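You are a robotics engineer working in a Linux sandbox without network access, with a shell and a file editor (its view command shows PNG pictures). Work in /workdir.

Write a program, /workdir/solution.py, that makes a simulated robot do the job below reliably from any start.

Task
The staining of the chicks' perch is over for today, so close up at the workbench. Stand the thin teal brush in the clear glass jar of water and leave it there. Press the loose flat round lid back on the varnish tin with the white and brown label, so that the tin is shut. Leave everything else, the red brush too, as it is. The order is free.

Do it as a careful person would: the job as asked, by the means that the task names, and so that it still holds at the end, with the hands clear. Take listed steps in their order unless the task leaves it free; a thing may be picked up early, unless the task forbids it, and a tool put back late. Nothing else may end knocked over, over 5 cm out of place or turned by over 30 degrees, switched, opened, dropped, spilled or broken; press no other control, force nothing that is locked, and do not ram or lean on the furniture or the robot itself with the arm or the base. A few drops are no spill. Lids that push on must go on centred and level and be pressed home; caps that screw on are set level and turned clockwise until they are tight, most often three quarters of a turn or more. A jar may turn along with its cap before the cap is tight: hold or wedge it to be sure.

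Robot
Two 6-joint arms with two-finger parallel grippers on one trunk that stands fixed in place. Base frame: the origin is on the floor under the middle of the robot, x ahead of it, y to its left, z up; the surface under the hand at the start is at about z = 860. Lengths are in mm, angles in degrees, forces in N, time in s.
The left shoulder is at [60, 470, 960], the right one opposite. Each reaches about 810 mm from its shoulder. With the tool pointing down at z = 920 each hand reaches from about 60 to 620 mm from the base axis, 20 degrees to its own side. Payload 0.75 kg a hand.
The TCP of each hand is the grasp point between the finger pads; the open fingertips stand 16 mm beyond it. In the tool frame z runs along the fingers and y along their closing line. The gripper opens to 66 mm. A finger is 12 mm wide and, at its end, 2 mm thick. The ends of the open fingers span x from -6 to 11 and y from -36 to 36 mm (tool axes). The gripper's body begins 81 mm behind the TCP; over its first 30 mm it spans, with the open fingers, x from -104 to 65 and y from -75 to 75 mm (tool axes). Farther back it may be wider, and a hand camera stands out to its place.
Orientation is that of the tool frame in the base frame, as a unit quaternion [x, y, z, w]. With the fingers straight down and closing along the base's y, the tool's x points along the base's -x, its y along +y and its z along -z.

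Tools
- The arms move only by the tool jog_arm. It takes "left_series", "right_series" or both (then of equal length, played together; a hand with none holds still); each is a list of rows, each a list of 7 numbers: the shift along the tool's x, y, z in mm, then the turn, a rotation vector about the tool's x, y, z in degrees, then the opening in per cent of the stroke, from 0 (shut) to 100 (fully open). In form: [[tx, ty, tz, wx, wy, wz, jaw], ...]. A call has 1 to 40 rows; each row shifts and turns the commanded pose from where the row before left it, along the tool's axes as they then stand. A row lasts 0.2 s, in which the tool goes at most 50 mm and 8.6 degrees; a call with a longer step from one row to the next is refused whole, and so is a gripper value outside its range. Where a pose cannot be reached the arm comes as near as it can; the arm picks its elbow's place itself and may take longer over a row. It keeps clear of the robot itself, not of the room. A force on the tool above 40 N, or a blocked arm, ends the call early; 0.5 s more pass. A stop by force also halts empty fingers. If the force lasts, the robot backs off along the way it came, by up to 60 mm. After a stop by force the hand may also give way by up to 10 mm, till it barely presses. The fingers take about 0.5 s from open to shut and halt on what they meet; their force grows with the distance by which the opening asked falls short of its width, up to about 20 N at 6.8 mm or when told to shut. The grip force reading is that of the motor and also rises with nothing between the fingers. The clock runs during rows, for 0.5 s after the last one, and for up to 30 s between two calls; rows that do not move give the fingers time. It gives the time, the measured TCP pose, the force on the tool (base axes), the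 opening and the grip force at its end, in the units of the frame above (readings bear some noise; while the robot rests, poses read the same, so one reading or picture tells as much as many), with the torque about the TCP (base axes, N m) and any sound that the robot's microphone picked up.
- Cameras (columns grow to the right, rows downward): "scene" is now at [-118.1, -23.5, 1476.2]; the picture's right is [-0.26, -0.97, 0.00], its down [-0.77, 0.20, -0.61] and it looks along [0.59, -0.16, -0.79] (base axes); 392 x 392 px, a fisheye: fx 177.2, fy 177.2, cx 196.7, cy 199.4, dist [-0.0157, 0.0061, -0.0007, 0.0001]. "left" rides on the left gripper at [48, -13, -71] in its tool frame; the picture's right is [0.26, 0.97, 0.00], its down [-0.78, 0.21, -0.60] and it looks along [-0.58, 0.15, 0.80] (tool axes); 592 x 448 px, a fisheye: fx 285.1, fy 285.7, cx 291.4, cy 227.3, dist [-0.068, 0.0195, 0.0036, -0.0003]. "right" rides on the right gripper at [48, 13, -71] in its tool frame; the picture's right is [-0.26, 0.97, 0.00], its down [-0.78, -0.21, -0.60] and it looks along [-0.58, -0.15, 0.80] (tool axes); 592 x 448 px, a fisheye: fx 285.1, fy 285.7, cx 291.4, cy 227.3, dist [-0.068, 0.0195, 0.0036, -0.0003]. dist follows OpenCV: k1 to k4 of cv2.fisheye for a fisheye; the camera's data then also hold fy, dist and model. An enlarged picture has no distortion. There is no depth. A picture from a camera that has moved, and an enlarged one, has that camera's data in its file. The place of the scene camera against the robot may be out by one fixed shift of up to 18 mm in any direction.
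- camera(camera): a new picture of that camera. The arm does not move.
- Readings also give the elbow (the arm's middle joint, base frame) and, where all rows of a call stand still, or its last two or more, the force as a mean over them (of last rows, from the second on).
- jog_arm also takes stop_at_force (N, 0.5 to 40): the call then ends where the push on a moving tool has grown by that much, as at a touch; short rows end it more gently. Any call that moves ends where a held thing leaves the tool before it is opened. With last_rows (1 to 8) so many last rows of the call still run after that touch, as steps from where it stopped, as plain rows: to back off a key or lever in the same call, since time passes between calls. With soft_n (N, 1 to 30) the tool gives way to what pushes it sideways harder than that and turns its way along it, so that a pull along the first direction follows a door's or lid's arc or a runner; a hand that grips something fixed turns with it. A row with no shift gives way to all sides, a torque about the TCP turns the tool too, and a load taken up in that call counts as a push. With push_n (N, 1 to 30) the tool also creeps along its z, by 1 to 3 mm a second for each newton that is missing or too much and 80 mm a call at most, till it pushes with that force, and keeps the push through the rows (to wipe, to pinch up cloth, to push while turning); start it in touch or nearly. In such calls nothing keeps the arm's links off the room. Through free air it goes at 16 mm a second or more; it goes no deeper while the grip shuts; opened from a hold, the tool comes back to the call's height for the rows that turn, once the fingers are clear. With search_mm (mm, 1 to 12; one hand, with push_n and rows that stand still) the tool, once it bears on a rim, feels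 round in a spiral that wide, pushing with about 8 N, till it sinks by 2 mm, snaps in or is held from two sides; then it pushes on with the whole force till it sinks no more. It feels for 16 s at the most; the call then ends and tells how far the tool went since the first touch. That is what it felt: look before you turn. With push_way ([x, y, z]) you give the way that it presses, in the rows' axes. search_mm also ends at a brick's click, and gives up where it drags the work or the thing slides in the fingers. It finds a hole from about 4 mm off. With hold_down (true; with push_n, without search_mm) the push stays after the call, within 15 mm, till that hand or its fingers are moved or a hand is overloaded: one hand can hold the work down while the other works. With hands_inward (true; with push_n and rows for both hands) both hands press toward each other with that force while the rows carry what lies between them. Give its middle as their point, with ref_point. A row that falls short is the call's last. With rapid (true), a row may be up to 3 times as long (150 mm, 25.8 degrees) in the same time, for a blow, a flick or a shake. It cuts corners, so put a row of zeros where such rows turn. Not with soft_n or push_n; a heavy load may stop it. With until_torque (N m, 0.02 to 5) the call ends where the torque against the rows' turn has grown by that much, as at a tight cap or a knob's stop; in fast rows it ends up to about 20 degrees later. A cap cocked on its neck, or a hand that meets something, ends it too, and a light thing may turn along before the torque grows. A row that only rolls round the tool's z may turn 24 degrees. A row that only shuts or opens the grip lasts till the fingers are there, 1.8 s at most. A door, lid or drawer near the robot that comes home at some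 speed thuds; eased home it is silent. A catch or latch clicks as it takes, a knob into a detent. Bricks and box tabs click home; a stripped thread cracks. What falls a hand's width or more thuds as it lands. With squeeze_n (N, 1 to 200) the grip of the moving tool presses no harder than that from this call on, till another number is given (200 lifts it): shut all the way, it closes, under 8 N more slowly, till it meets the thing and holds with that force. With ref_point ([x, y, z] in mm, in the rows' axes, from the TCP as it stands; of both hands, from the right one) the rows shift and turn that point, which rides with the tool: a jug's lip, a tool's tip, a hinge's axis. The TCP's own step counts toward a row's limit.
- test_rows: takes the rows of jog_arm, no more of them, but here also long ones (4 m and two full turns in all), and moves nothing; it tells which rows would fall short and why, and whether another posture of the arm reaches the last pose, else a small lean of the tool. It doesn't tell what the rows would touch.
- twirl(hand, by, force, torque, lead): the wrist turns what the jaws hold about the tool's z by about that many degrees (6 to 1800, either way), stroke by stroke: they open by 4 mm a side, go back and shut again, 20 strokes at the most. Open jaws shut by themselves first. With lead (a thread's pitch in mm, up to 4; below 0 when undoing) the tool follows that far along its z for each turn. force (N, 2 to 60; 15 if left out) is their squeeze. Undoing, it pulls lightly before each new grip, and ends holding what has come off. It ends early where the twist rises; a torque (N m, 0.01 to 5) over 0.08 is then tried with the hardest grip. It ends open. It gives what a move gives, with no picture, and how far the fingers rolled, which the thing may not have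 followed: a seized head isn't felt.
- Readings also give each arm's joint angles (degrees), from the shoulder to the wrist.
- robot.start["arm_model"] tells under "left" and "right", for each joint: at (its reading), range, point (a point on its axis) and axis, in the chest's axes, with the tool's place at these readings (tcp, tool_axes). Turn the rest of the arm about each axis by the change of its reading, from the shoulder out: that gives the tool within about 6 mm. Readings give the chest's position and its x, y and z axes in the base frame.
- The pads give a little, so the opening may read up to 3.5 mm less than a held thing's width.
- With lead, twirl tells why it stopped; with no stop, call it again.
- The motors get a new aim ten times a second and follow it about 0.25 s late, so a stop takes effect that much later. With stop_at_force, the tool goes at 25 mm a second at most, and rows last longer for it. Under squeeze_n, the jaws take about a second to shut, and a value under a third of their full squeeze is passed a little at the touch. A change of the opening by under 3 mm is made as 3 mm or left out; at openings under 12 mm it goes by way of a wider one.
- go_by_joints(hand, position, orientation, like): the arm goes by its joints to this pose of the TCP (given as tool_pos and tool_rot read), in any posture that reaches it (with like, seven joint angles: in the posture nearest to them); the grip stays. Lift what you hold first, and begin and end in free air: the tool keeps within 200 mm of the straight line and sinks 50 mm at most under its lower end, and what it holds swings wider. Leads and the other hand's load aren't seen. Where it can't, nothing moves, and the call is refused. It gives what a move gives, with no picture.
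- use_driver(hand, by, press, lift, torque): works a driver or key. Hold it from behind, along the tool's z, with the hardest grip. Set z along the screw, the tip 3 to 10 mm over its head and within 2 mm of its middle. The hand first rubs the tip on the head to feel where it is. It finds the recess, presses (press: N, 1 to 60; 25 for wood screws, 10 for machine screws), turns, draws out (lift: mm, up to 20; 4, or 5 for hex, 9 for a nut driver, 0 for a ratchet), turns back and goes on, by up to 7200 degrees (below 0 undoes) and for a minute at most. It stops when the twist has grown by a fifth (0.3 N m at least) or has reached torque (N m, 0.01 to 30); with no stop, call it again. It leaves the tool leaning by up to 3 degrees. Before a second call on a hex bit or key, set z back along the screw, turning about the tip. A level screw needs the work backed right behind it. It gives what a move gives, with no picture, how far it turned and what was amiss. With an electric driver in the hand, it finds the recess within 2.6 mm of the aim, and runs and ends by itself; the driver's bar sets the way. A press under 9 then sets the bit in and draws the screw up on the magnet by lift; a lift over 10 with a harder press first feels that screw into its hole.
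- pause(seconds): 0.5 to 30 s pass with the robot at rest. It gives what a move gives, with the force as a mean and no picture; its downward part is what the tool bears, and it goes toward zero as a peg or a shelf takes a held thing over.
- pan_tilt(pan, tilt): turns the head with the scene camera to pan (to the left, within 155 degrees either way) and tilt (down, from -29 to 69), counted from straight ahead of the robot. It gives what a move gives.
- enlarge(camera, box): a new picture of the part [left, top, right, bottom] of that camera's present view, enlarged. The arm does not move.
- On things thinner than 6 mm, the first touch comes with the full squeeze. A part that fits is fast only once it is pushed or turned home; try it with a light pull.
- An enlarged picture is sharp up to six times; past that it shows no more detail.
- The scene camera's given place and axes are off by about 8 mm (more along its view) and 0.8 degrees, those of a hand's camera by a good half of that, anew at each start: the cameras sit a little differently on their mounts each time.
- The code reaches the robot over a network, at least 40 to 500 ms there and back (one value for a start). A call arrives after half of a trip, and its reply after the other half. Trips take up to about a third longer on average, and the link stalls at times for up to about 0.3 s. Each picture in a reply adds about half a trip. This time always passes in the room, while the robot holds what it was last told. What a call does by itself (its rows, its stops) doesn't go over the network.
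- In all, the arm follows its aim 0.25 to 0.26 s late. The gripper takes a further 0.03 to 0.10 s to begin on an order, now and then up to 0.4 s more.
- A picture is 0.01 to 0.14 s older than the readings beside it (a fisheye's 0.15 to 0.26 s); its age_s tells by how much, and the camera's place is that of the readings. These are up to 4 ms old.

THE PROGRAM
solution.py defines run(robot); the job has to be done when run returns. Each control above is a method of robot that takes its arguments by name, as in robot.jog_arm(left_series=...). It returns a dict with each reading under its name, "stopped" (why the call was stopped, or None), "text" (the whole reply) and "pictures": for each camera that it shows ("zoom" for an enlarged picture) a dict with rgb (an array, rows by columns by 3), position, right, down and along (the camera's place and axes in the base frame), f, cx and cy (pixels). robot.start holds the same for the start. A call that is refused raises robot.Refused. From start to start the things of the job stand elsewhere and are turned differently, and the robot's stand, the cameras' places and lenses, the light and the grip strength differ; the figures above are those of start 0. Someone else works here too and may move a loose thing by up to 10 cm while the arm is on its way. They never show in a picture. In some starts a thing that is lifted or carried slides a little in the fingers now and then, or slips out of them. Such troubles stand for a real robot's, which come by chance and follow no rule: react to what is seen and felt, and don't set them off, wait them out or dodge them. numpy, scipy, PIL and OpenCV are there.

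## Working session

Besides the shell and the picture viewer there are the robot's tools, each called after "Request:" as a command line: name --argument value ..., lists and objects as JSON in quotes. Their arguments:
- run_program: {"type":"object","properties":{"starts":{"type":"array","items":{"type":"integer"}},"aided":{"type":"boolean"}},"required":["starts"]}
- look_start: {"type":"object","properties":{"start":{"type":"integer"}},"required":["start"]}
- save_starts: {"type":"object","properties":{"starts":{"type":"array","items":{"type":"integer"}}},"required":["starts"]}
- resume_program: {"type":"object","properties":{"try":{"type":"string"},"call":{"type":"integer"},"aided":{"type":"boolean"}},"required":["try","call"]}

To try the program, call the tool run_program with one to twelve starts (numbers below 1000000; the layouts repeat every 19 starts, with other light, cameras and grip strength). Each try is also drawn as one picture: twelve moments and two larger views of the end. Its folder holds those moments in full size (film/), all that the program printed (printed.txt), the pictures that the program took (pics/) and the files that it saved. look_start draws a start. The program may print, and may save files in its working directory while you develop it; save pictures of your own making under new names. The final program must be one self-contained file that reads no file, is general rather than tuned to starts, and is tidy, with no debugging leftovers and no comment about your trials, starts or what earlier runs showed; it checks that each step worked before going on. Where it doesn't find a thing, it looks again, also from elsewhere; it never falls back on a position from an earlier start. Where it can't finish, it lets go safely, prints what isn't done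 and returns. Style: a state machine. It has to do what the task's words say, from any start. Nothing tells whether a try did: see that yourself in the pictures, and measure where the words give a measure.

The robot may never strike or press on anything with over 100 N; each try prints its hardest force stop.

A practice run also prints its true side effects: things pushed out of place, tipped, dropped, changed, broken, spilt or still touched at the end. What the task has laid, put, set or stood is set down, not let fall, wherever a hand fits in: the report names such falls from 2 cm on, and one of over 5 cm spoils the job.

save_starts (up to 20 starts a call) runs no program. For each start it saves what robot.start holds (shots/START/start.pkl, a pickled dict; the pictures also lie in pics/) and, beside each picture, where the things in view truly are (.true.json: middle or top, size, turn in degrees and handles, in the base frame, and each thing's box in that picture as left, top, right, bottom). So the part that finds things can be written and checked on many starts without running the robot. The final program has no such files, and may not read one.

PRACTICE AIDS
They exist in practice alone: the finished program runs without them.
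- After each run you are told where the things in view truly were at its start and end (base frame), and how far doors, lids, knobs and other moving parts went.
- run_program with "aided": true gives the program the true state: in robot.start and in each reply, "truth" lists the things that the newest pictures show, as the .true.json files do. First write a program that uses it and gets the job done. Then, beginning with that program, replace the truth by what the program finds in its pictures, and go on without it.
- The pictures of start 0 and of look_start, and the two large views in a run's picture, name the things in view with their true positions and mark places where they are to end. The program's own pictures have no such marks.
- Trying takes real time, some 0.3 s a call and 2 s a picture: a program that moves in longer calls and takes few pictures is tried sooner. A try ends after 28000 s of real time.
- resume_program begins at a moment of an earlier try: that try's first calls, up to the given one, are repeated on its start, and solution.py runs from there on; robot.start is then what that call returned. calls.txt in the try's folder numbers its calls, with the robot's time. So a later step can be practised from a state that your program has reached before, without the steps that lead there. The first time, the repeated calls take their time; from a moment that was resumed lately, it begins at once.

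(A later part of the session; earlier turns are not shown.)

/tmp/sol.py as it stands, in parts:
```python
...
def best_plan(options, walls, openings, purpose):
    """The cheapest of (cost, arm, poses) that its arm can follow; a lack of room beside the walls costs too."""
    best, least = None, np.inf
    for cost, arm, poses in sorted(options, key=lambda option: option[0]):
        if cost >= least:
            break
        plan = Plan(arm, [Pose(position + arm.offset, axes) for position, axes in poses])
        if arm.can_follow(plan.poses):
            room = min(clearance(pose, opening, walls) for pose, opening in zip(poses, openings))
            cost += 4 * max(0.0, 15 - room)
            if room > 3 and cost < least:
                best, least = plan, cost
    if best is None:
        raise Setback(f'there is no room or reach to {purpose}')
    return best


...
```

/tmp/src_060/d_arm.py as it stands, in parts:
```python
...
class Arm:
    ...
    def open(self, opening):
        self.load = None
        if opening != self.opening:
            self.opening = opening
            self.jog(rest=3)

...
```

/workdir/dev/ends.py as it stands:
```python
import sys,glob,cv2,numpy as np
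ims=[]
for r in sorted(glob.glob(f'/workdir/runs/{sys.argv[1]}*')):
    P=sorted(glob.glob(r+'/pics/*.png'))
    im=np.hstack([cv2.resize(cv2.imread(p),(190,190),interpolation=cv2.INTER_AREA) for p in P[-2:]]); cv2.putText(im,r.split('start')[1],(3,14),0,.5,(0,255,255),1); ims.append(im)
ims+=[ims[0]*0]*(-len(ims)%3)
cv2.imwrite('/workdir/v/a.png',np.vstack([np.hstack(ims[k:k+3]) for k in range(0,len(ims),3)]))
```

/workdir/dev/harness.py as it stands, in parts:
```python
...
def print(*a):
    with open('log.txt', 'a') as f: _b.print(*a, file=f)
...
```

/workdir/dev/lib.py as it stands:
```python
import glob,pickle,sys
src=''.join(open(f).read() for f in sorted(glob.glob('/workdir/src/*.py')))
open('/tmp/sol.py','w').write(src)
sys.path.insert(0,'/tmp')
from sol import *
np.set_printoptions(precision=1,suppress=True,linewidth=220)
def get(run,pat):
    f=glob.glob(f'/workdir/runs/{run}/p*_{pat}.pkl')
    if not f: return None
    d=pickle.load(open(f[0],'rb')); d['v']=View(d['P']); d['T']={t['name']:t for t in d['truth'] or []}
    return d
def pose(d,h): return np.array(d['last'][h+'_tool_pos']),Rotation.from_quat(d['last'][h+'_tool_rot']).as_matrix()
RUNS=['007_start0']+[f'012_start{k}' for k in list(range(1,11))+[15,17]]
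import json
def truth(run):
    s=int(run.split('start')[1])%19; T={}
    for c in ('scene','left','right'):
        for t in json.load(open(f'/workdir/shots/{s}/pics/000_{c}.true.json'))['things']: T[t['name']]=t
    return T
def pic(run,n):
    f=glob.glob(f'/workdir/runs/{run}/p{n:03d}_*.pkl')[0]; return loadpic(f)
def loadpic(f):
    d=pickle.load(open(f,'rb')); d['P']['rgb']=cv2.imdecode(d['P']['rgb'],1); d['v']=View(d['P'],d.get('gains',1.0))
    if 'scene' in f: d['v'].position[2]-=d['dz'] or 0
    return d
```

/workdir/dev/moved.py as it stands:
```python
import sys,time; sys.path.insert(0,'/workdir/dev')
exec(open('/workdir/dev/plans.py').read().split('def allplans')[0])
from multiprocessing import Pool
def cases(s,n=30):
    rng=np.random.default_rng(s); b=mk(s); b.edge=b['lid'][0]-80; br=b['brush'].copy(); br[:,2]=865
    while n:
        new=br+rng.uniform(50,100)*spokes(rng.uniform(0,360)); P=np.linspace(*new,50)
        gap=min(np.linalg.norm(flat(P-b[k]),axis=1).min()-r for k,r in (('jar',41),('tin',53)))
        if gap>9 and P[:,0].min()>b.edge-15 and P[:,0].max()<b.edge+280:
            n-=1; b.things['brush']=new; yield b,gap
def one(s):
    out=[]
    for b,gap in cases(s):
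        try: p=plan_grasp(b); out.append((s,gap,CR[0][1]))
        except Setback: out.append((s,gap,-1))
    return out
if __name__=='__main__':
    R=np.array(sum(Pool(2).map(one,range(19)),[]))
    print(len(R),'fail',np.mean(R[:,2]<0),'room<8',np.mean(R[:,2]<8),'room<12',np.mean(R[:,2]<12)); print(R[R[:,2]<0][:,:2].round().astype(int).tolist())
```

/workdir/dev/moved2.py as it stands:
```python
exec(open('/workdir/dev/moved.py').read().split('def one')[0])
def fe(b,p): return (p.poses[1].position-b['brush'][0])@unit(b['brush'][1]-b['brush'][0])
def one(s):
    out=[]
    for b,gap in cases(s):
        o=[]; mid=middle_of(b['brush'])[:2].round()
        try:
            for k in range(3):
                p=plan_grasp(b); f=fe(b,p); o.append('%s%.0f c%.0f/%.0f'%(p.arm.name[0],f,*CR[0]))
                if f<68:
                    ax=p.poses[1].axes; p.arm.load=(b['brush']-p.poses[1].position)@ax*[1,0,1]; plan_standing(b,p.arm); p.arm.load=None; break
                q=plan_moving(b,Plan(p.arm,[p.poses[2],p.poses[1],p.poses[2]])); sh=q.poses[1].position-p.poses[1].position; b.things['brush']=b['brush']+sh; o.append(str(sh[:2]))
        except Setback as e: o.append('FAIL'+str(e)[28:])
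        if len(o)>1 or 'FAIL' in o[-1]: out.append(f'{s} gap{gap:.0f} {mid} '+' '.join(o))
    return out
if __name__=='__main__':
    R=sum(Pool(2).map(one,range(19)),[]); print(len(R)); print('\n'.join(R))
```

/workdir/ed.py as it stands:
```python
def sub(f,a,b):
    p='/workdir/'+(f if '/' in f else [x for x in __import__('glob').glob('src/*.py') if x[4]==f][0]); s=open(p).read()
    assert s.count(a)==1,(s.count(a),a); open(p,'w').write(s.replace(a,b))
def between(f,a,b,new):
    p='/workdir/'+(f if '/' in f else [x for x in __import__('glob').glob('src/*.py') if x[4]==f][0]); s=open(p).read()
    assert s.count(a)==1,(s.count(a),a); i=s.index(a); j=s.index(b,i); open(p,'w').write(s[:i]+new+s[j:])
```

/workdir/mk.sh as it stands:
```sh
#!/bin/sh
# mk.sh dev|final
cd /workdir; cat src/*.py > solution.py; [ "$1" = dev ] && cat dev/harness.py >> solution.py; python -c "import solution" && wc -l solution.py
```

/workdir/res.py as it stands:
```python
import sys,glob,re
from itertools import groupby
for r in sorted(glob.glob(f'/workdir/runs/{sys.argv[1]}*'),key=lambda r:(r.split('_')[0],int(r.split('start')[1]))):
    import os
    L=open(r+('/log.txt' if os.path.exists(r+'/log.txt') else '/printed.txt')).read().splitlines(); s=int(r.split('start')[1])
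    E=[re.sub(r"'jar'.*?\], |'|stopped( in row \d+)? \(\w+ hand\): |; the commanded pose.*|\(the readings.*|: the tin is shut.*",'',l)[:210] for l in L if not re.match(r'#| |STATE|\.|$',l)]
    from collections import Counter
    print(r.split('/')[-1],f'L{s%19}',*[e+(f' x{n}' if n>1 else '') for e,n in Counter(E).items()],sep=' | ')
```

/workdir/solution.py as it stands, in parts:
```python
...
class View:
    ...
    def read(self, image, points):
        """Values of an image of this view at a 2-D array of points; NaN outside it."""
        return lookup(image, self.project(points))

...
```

```bash
cd /workdir; python res.py 061 | sed 's/{br: [^]]*\], //' | cut -c1-260; grep -c snap runs/061*/log.txt | cut -d: -f2 | paste -sd' '; grep "PLAN\|jar=" runs/061_start147/log.txt | sed -e 's/ F \[[^]]*\]//' | cut -c1-190 | tail -9
```

```text
061_start147 | L14 | take_brush: the brush has been moved | Done | END {survey: 4, centre_lid: 2, take_brush: 2} tin: [425, -183, 918, -140, 0], lid: [425, -183, 979, -70, 0, 978]}
061_start148 | L15 | Done | END {survey: 3, centre_lid: 2} tin: [461, -138, 918, 176, 0], lid: [461, -138, 979, -68, 0, 978]}
061_start149 | L16 | take_brush: the brush has been moved | Done | END {survey: 4, centre_lid: 3, take_brush: 2} tin: [500, -227, 918, 18, 0], lid: [500, -227, 979, -72, 0, 978]}
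061_start150 | L17 | take_brush: the brush has been moved | Done | END {survey: 4, centre_lid: 3, take_brush: 2} tin: [518, -257, 918, -21, 0], lid: [518, -257, 979, -65, 0, 978]}
061_start151 | L18 | Done | END {survey: 3, centre_lid: 2} tin: [425, -101, 918, 158, 0], lid: [425, -101, 979, -60, 0, 978]}
061_start152 | L0 | Done | END {survey: 3, centre_lid: 2} tin: [409, -257, 918, 91, 0], lid: [409, -257, 979, -80, 0, 978]}
061_start154 | L2 | Done | END {survey: 3, centre_lid: 2} tin: [458, -210, 918, -73, 0], lid: [458, -210, 979, -70, 0, 978]}
061_start159 | L7 | Done | END {survey: 3, centre_lid: 2} tin: [479, -246, 918, -49, 0], lid: [479, -246, 979, -70, 0, 978]}
061_start178 | L7 | Done | END {survey: 3, centre_lid: 3} tin: [479, -246, 918, -49, 0], lid: [479, -246, 979, -70, 0, 978]}
061_start274 | L8 | stand_brush: go_by_joints was stopped: the held thing left the tool | Done | END {survey: 4, centre_lid: 2, take_brush: 2, stand_brush: 2} tin: [444, -14, 918, -177, 0], lid: [444, -14, 979, -48, 0, 978]}
061_start286 | L1 | Done | END {survey: 3, centre_lid: 2} tin: [410, 37, 918, 165, 0], lid: [410, 37, 979, -133, 0, 978]}
061_start293 | L8 | Done | END {survey: 3, centre_lid: 2} tin: [443, -14, 918, -177, 0], lid: [443, -14, 979, -49, 0, 978]}
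1 1 1 1 1 1 1 1 1 1 1 1
  PLAN slide the lid right cost/room [56.5, 22.7] z [-3.0, 0.0, -57.2] q [63.8, 12.3, 95.9, -2.7, 66.4, 46.9] off [0.0, 0.0, 0.0]
  PLAN pinch the lid right cost/room [264.6, 177.3] z [-0.0, 49.6, -28.6] q [104.0, 21.9, 109.8, -58.6, 79.9, -137.4] off [-2.1, -14.3, 0.0]
  PLAN lay the lid on the tin right cost/room [2.9, 355.3] z [-0.0, 57.2, -4.0] q [63.4, -5.1, 143.6, -126.0, 57.8, -122.5] off [-6.6, -2.0, 0.0]
  PLAN slide the lid right cost/room [130.7, 1000.0] z [-3.0, 0.0, -57.2] q [47.4, 15.7, 67.8, -3.2, 94.8, 94.3] off [-6.6, -2.0, 0.0]
  PLAN press the lid right cost/room [405.2, 305.8] z [-15.8, 0.0, -55.1] q [37.2, -6.0, 101.9, 0.9, 61.6, -2.3] off [0.1, -15.2, 0.0]
  PLAN take the brush left cost/room [114.4, 25.3] z [-0.0, 0.0, -57.3] q [26.7, -7.5, 115.8, -0.0, 71.7, 34.4] off [-2.1, -14.3, 0.0]
  PLAN take the brush left cost/room [144.4, 4.1] z [10.0, 0.0, -56.4] q [27.9, 11.2, 91.0, 6.9, 85.1, 42.3] off [-10.8, -20.3, 0.0]
#168 t163.6 l jog<reach<take_brush  [433.8, 278.3, 890.1] w 26.2 jar=[412, 194, 915, -22, 0]
  PLAN stand the brush in the jar left cost/room [3.0, 36.7] z [-54.5, 0.0, -17.7] q [20.4, -12.0, 108.5, 71.5, 47.5, -82.2] off [-11.1, -14.7, 0.0]
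```

```bash
cd /workdir && python dev/plans.py > /tmp/p_old.txt; python - <<'E'
from ed import *
sub('f',"cost += 4 * max(0.0, 15 - room)","cost += max(0.0, 15 - room) ** 2")
E
python dev/plans.py > /tmp/p_new.txt; python - <<'E'
for a,b in zip(open('/tmp/p_old.txt'),open('/tmp/p_new.txt')):
    for k,(x,y) in enumerate(zip(a.strip().split(' | '),b.strip().split(' | '))):
        if x!=y: print(a.split()[0],k,x,'->',y)
import re
print([(l.split()[0],k,x.split('/')[-1].strip()) for l in open('/tmp/p_new.txt') for k,x in enumerate(l.split(' | ')) if 'FAIL' in x or float(x.split('/')[-1])<12])
E
python dev/moved2.py | awk 'NR==1 || /FAIL/ || NF>13'; python dev/moved.py | head -1
```

```text
5 0 5 l az68 dip90 q[0,56,119] c121/9 -> 5 l az-22 dip82 q[-6,47,125] c145/24
6 0 6 l az-87 dip80 q[8,62,-52] c144/27 -> 6 l az-87 dip90 q[0,73,-45] c134/12
6 1 l az-101 dip-2 q[107,71,-129] c9/11 -> l az-101 dip8 q[96,64,-119] c8/23
9 1 l az-61 dip-2 q[132,55,-146] c3/11 -> l az-76 dip-2 q[113,66,-133] c3/11
13 2 r az16 dip87 q[-2,53,32] c39/8 -> r az1 dip87 q[-3,53,49] c46/9
15 2 r az25 dip87 q[-1,58,22] c43/8 -> r az10 dip87 q[-2,58,38] c48/9
[('1', 1, '11'), ('2', 1, '11'), ('4', 2, '10'), ('9', 1, '11'), ('13', 2, '9'), ('15', 2, '9'), ('17', 1, '11'), ('18', 2, '9')]
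65
570 fail 0.0 room<8 0.0 room<12 0.02631578947368421
```

```bash
cd /workdir && cat > dev/tidy.py <<'E'
import ast,re,collections
s=open('/workdir/solution.py').read(); t=ast.parse(s)
print('long',[(k+1,len(l)) for k,l in enumerate(s.splitlines()) if len(l)>120 or l!=l.rstrip()])
words=collections.Counter(re.findall(r'[A-Za-z_]\w*',s)); names=set()
for n in ast.walk(t):
    if isinstance(n,(ast.FunctionDef,ast.ClassDef)): names.add(n.name)
    if isinstance(n,ast.Name) and isinstance(n.ctx,ast.Store): names.add(n.id)
    if isinstance(n,ast.Attribute) and isinstance(n.ctx,ast.Store): names.add(n.attr)
    if isinstance(n,ast.alias): names.add(n.asname or n.name)
print('once',[n for n in names if words[n]<2])
for f in ast.walk(t):
    if isinstance(f,ast.FunctionDef):
        st={n.id for n in ast.walk(f) if isinstance(n,ast.Name) and isinstance(n.ctx,ast.Store)}|{a.arg for a in f.args.args}
        u=st-{n.id for n in ast.walk(f) if isinstance(n,ast.Name) and isinstance(n.ctx,ast.Load)}-{'_','self'}
        if u: print(f.name,u)
print('dev words',re.findall(r'pickle|truth|harness|log\.txt',s))
E
./mk.sh final && python dev/tidy.py; cp solution.py dev/solution_062.txt; rm -rf /tmp/src_062; cp -r src /tmp/src_062
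```

```text
1425 solution.py
long []
once ['__getitem__']
dev words []
```

Request:
run_program --starts '[300,301,302,303,304,305,306,307,308,309,310,311]'

```text
start 300: the program ran to its end; ended at 230 s after 181 calls; force stops 0; side effects: none; picture: runs/062_start300/film.png
truly, at the start (base frame, mm): teal brush middle [366.0, 21.0, 865.0], turned 167.0 degrees; water jar middle [456.0, 123.0, 915.0], turned 6.0 degrees; wood varnish tin middle [460.0, -138.0, 918.0], turned 176.0 degrees; lid middle [340.0, -140.0, 862.0], turned -90.0 degrees; stain cup middle [610.0, -70.0, 896.0], turned -90.0 degrees
truly, at the end (base frame, mm): teal brush middle [456.0, 142.0, 952.0], turned -111.0 degrees; water jar middle [456.0, 123.0, 915.0], turned 6.0 degrees; wood varnish tin middle [461.0, -138.0, 918.0], turned 176.0 degrees; open stain tin middle [600.0, -440.0, 918.0], turned -90.0 degrees; lid middle [461.0, -138.0, 979.0], turned -60.0 degrees; short perch rail middle [585.0, 360.0, 879.0], turned -89.0 degrees
truly, parts that move: right bench drawer slides from 0 (shut) to 330 (open) mm: 0 at the start, 0 to 0 on the way, 0 at the end; middle bench drawer slides from 0 (shut) to 330 (open) mm: 0 at the start, 0 to 0 on the way, 0 at the end
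Done: the tin is shut and the teal brush stands in the jar.

start 301: the program ran to its end; ended at 194 s after 183 calls; force stops 0; side effects: none; picture: runs/062_start301/film.png
truly, at the start (base frame, mm): teal brush middle [367.0, 283.0, 865.0], turned 99.0 degrees; water jar middle [413.0, -6.0, 915.0], turned 172.0 degrees; wood varnish tin middle [496.0, -229.0, 918.0], turned 17.0 degrees; lid middle [290.0, -140.0, 862.0], turned -90.0 degrees; short perch rail middle [535.0, 360.0, 879.0], turned -89.0 degrees; stain cup middle [560.0, -70.0, 896.0], turned -90.0 degrees; open stain tin middle [550.0, -440.0, 918.0], turned -90.0 degrees; right bench drawer middle [416.0, -190.0, 730.0], slid to 0.0 (shut 0.0, open 330.0)
truly, at the end (base frame, mm): teal brush middle [402.0, -31.0, 962.0], turned 83.0 degrees; water jar middle [413.0, -6.0, 915.0], turned 172.0 degrees; wood varnish tin middle [497.0, -229.0, 918.0], turned 18.0 degrees; open stain tin middle [550.0, -440.0, 918.0], turned -90.0 degrees; lid middle [497.0, -229.0, 979.0], turned -75.0 degrees; short perch rail middle [535.0, 360.0, 879.0], turned -89.0 degrees
truly, parts that move: right bench drawer slides from 0 (shut) to 330 (open) mm: 0 at the start, 0 to 0 on the way, 0 at the end; middle bench drawer slides from 0 (shut) to 330 (open) mm: 0 at the start, 0 to 0 on the way, 0 at the end
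Done: the tin is shut and the teal brush stands in the jar.

start 302: the program ran to its end; ended at 729 s after 577 calls; force stops 0; side effects: none; picture: runs/062_start302/film.png
truly, at the start (base frame, mm): teal brush middle [255.0, -19.0, 865.0], turned 79.0 degrees; water jar middle [410.0, 114.0, 915.0], turned -167.0 degrees; wood varnish tin middle [517.0, -257.0, 918.0], turned -22.0 degrees; lid middle [290.0, -190.0, 862.0], turned -90.0 degrees; short perch rail middle [535.0, 310.0, 879.0], turned -89.0 degrees; stain cup middle [560.0, -120.0, 896.0], turned -90.0 degrees; right bench drawer middle [416.0, -240.0, 730.0], slid to 0.0 (shut 0.0, open 330.0)
truly, at the end (base frame, mm): teal brush middle [405.0, 140.0, 961.0], turned -97.0 degrees; water jar middle [410.0, 114.0, 915.0], turned -167.0 degrees; wood varnish tin middle [518.0, -257.0, 918.0], turned -22.0 degrees; open stain tin middle [550.0, -490.0, 918.0], turned -90.0 degrees; lid middle [518.0, -257.0, 979.0], turned -69.0 degrees; short perch rail middle [535.0, 310.0, 879.0], turned -89.0 degrees
truly, parts that move: right bench drawer slides from 0 (shut) to 330 (open) mm: 0 at the start, 0 to 0 on the way, 0 at the end; middle bench drawer slides from 0 (shut) to 330 (open) mm: 0 at the start, 0 to 0 on the way, 0 at the end
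take_brush: the brush has been moved
stand_brush: the brush does not come over the jar
stand_brush: the brush does not come over the jar
stand_brush: the brush does not come over the jar
stand_brush: the brush does not come over the jar
stand_brush: the brush does not come over the jar
Done: the tin is shut and the teal brush stands in the jar.

start 303: the program ran to its end; ended at 234 s after 179 calls; force stops 0; side effects: none; picture: runs/062_start303/film.png
truly, at the start (base frame, mm): teal brush middle [301.0, 322.0, 865.0], turned 100.0 degrees; water jar middle [421.0, 156.0, 915.0], turned -71.0 degrees; wood varnish tin middle [424.0, -101.0, 918.0], turned 158.0 degrees; lid middle [290.0, -90.0, 862.0], turned -90.0 degrees; stain cup middle [560.0, -20.0, 896.0], turned -90.0 degrees
truly, at the end (base frame, mm): teal brush middle [425.0, 130.0, 962.0], turned 92.0 degrees; water jar middle [421.0, 156.0, 915.0], turned -71.0 degrees; wood varnish tin middle [425.0, -101.0, 918.0], turned 158.0 degrees; open stain tin middle [550.0, -390.0, 918.0], turned -90.0 degrees; short perch rail middle [535.0, 410.0, 879.0], turned -89.0 degrees; lid middle [425.0, -101.0, 979.0], turned -59.0 degrees
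truly, parts that move: right bench drawer slides from 0 (shut) to 330 (open) mm: 0 at the start, 0 to 0 on the way, 0 at the end; middle bench drawer slides from 0 (shut) to 330 (open) mm: 0 at the start, 0 to 0 on the way, 0 at the end
Done: the tin is shut and the teal brush stands in the jar.

start 304: the program ran to its end; ended at 217 s after 202 calls; force stops 0; side effects: none; picture: runs/062_start304/film.png
truly, at the start (base frame, mm): teal brush middle [302.0, 244.0, 865.0], turned -90.0 degrees; water jar middle [415.0, 93.0, 915.0], turned 65.0 degrees; wood varnish tin middle [408.0, -257.0, 918.0], turned 91.0 degrees; lid middle [290.0, -140.0, 862.0], turned -90.0 degrees; stain cup middle [560.0, -70.0, 896.0], turned -90.0 degrees; open stain tin middle [550.0, -440.0, 918.0], turned -90.0 degrees; right bench drawer middle [416.0, -190.0, 730.0], slid to 0.0 (shut 0.0, open 330.0)
truly, at the end (base frame, mm): teal brush middle [416.0, 66.0, 961.0], turned 70.0 degrees; water jar middle [415.0, 93.0, 915.0], turned 65.0 degrees; wood varnish tin middle [409.0, -257.0, 918.0], turned 91.0 degrees; lid middle [409.0, -257.0, 979.0], turned -79.0 degrees; open stain tin middle [550.0, -440.0, 918.0], turned -90.0 degrees; short perch rail middle [535.0, 360.0, 879.0], turned -89.0 degrees
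truly, parts that move: right bench drawer slides from 0 (shut) to 330 (open) mm: 0 at the start, 0 to 0 on the way, 0 at the end; middle bench drawer slides from 0 (shut) to 330 (open) mm: 0 at the start, 0 to 0 on the way, 0 at the end
take_brush: the brush has been moved
Done: the tin is shut and the teal brush stands in the jar.

start 305: the program ran to its end; ended at 216 s after 199 calls; force stops 0; side effects: none; picture: runs/062_start305/film.png
truly, at the start (base frame, mm): teal brush middle [270.0, 246.0, 865.0], turned -134.0 degrees; water jar middle [423.0, 247.0, 915.0], turned 178.0 degrees; wood varnish tin middle [409.0, 37.0, 918.0], turned 165.0 degrees; open stain tin middle [550.0, -340.0, 918.0], turned -90.0 degrees; short perch rail middle [535.0, 460.0, 879.0], turned -89.0 degrees; lid middle [290.0, -40.0, 862.0], turned -90.0 degrees; middle bench drawer middle [416.0, 370.0, 730.0], slid to 0.0 (shut 0.0, open 330.0)
truly, at the end (base frame, mm): teal brush middle [421.0, 242.0, 964.0], turned -52.0 degrees; water jar middle [423.0, 247.0, 915.0], turned 178.0 degrees; wood varnish tin middle [410.0, 36.0, 918.0], turned 165.0 degrees; short perch rail middle [535.0, 460.0, 879.0], turned -89.0 degrees; open stain tin middle [550.0, -340.0, 918.0], turned -90.0 degrees; middle bench drawer middle [416.0, 370.0, 730.0], slid to 0.0 (shut 0.0, open 330.0)
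truly, parts that move: middle bench drawer slides from 0 (shut) to 330 (open) mm: 0 at the start, 0 to 0 on the way, 0 at the end; right bench drawer slides from 0 (shut) to 330 (open) mm: 0 at the start, 0 to 0 on the way, 0 at the end
Done: the tin is shut and the teal brush stands in the jar.

start 306: the program ran to its end; ended at 211 s after 183 calls; force stops 0; side effects: none; picture: runs/062_start306/film.png
truly, at the start (base frame, mm): teal brush middle [256.0, 140.0, 865.0], turned 125.0 degrees; water jar middle [414.0, 111.0, 915.0], turned -163.0 degrees; wood varnish tin middle [457.0, -210.0, 918.0], turned -73.0 degrees; lid middle [290.0, -140.0, 862.0], turned -90.0 degrees; short perch rail middle [535.0, 360.0, 879.0], turned -89.0 degrees; stain cup middle [560.0, -70.0, 896.0], turned -90.0 degrees; open stain tin middle [550.0, -440.0, 918.0], turned -90.0 degrees; right bench drawer middle [416.0, -190.0, 730.0], slid to 0.0 (shut 0.0, open 330.0)
truly, at the end (base frame, mm): teal brush middle [402.0, 87.0, 962.0], turned 67.0 degrees; water jar middle [414.0, 111.0, 915.0], turned -163.0 degrees; wood varnish tin middle [458.0, -210.0, 918.0], turned -73.0 degrees; open stain tin middle [550.0, -440.0, 918.0], turned -90.0 degrees; lid middle [458.0, -210.0, 979.0], turned -70.0 degrees; short perch rail middle [535.0, 360.0, 879.0], turned -89.0 degrees
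truly, parts that move: right bench drawer slides from 0 (shut) to 330 (open) mm: 0 at the start, 0 to 0 on the way, 0 at the end; middle bench drawer slides from 0 (shut) to 330 (open) mm: 0 at the start, 0 to 0 on the way, 0 at the end
Done: the tin is shut and the teal brush stands in the jar.

start 307: the program ran to its end; ended at 203 s after 177 calls; force stops 0; side effects: none; picture: runs/062_start307/film.png
truly, at the start (base frame, mm): teal brush middle [276.0, 166.0, 865.0], turned 94.0 degrees; water jar middle [414.0, 99.0, 915.0], turned -38.0 degrees; wood varnish tin middle [424.0, -155.0, 918.0], turned 173.0 degrees; lid middle [290.0, -90.0, 862.0], turned -90.0 degrees; stain cup middle [560.0, -20.0, 896.0], turned -90.0 degrees; open stain tin middle [550.0, -390.0, 918.0], turned -90.0 degrees; right bench drawer middle [416.0, -140.0, 730.0], slid to 0.0 (shut 0.0, open 330.0)
truly, at the end (base frame, mm): teal brush middle [408.0, 73.0, 962.0], turned 89.0 degrees; water jar middle [414.0, 99.0, 915.0], turned -38.0 degrees; wood varnish tin middle [425.0, -155.0, 918.0], turned 174.0 degrees; open stain tin middle [550.0, -390.0, 918.0], turned -90.0 degrees; short perch rail middle [535.0, 410.0, 879.0], turned -89.0 degrees; lid middle [425.0, -155.0, 979.0], turned -67.0 degrees
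truly, parts that move: right bench drawer slides from 0 (shut) to 330 (open) mm: 0 at the start, 0 to 0 on the way, 0 at the end; middle bench drawer slides from 0 (shut) to 330 (open) mm: 0 at the start, 0 to 0 on the way, 0 at the end
Done: the tin is shut and the teal brush stands in the jar.

start 308: the program ran to its end; ended at 202 s after 199 calls; force stops 0; side effects: none; picture: runs/062_start308/film.png
truly, at the start (base frame, mm): teal brush middle [339.0, 216.0, 865.0], turned -169.0 degrees; water jar middle [408.0, 15.0, 915.0], turned 55.0 degrees; wood varnish tin middle [431.0, -200.0, 918.0], turned 11.0 degrees; lid middle [290.0, -140.0, 862.0], turned -90.0 degrees; short perch rail middle [535.0, 360.0, 879.0], turned -89.0 degrees; stain cup middle [560.0, -70.0, 896.0], turned -90.0 degrees; open stain tin middle [550.0, -440.0, 918.0], turned -90.0 degrees; right bench drawer middle [416.0, -190.0, 730.0], slid to 0.0 (shut 0.0, open 330.0)
truly, at the end (base frame, mm): teal brush middle [393.0, -7.0, 962.0], turned 56.0 degrees; water jar middle [408.0, 15.0, 915.0], turned 55.0 degrees; wood varnish tin middle [432.0, -200.0, 918.0], turned 12.0 degrees; lid middle [432.0, -200.0, 979.0], turned -69.0 degrees; open stain tin middle [550.0, -440.0, 918.0], turned -90.0 degrees; short perch rail middle [535.0, 360.0, 879.0], turned -89.0 degrees
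truly, parts that move: right bench drawer slides from 0 (shut) to 330 (open) mm: 0 at the start, 0 to 0 on the way, 0 at the end; middle bench drawer slides from 0 (shut) to 330 (open) mm: 0 at the start, 0 to 0 on the way, 0 at the end; left bench drawer slides from 0 (shut) to 330 (open) mm: 0 at the start, 0 to 0 on the way, 0 at the end
take_brush: the brush has been moved
Done: the tin is shut and the teal brush stands in the jar.

start 309: the program ran to its end; ended at 224 s after 189 calls; force stops 0; side effects: none; picture: runs/062_start309/film.png
truly, at the start (base frame, mm): teal brush middle [265.0, 128.0, 865.0], turned -112.0 degrees; water jar middle [410.0, 153.0, 915.0], turned 66.0 degrees; wood varnish tin middle [492.0, -177.0, 918.0], turned -78.0 degrees; lid middle [290.0, -90.0, 862.0], turned -90.0 degrees; short perch rail middle [535.0, 410.0, 879.0], turned -89.0 degrees; stain cup middle [560.0, -20.0, 896.0], turned -90.0 degrees
truly, at the end (base frame, mm): teal brush middle [428.0, 134.0, 962.0], turned 116.0 degrees; water jar middle [410.0, 153.0, 915.0], turned 66.0 degrees; wood varnish tin middle [493.0, -177.0, 918.0], turned -78.0 degrees; open stain tin middle [550.0, -390.0, 918.0], turned -90.0 degrees; short perch rail middle [535.0, 410.0, 879.0], turned -89.0 degrees; lid middle [493.0, -177.0, 979.0], turned -73.0 degrees
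truly, parts that move: right bench drawer slides from 0 (shut) to 330 (open) mm: 0 at the start, 0 to 0 on the way, 0 at the end; middle bench drawer slides from 0 (shut) to 330 (open) mm: 0 at the start, 0 to 0 on the way, 0 at the end
Done: the tin is shut and the teal brush stands in the jar.

start 310: the program ran to its end; ended at 212 s after 197 calls; force stops 0; side effects: none; picture: runs/062_start310/film.png
truly, at the start (base frame, mm): teal brush middle [441.0, 192.0, 865.0], turned 93.0 degrees; water jar middle [371.0, 32.0, 915.0], turned -86.0 degrees; wood varnish tin middle [427.0, -181.0, 918.0], turned -106.0 degrees; lid middle [290.0, -90.0, 862.0], turned -90.0 degrees; short perch rail middle [535.0, 410.0, 879.0], turned -89.0 degrees; stain cup middle [560.0, -20.0, 896.0], turned -90.0 degrees; open stain tin middle [550.0, -390.0, 918.0], turned -90.0 degrees; right bench drawer middle [416.0, -140.0, 730.0], slid to 0.0 (shut 0.0, open 330.0)
truly, at the end (base frame, mm): teal brush middle [366.0, 15.0, 951.0], turned 62.0 degrees; water jar middle [371.0, 32.0, 915.0], turned -86.0 degrees; wood varnish tin middle [428.0, -181.0, 918.0], turned -106.0 degrees; open stain tin middle [550.0, -390.0, 918.0], turned -90.0 degrees; lid middle [428.0, -181.0, 979.0], turned -71.0 degrees; short perch rail middle [535.0, 410.0, 879.0], turned -89.0 degrees
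truly, parts that move: right bench drawer slides from 0 (shut) to 330 (open) mm: 0 at the start, 0 to 0 on the way, 0 at the end; middle bench drawer slides from 0 (shut) to 330 (open) mm: 0 at the start, 0 to 0 on the way, 0 at the end
take_brush: the brush has been moved
Done: the tin is shut and the teal brush stands in the jar.

start 311: the program ran to its end; ended at 207 s after 205 calls; force stops 0; side effects: none; picture: runs/062_start311/film.png
truly, at the start (base frame, mm): teal brush middle [286.0, 151.0, 865.0], turned -88.0 degrees; water jar middle [459.0, 30.0, 915.0], turned -149.0 degrees; wood varnish tin middle [478.0, -246.0, 918.0], turned -49.0 degrees; lid middle [340.0, -140.0, 862.0], turned -90.0 degrees; short perch rail middle [585.0, 360.0, 879.0], turned -89.0 degrees
truly, at the end (base frame, mm): teal brush middle [453.0, 5.0, 961.0], turned 50.0 degrees; water jar middle [459.0, 30.0, 915.0], turned -149.0 degrees; wood varnish tin middle [479.0, -246.0, 918.0], turned -49.0 degrees; lid middle [479.0, -246.0, 979.0], turned -70.0 degrees; open stain tin middle [600.0, -440.0, 918.0], turned -90.0 degrees; short perch rail middle [585.0, 360.0, 879.0], turned -89.0 degrees
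truly, parts that move: right bench drawer slides from 0 (shut) to 330 (open) mm: 0 at the start, 0 to 0 on the way, 0 at the end; middle bench drawer slides from 0 (shut) to 330 (open) mm: 0 at the start, 0 to 0 on the way, 0 at the end
take_brush: the brush has been moved
Done: the tin is shut and the teal brush stands in the jar.
```

```bash
cd /workdir && ls && python dev/ends.py 062 && ls runs | tail -30 && wc -l solution.py && cmp solution.py dev/solution_062.txt
```

```text
dev
ed.py
log.sh
mk.sh
mont.py
pics
res.py
runs
shots
show.py
solution.py
src
start0
summ.py
t1.py
t2.py
tile.py
v
058_start248
059_start134
059_start143
059_start205
059_start248
060_start248
061_start147
061_start148
061_start149
061_start150
061_start151
061_start152
061_start154
061_start159
061_start178
061_start274
061_start286
061_start293
062_start300
062_start301
062_start302
062_start303
062_start304
062_start305
062_start306
062_start307
062_start308
062_start309
062_start310
062_start311
1425 solution.py
```

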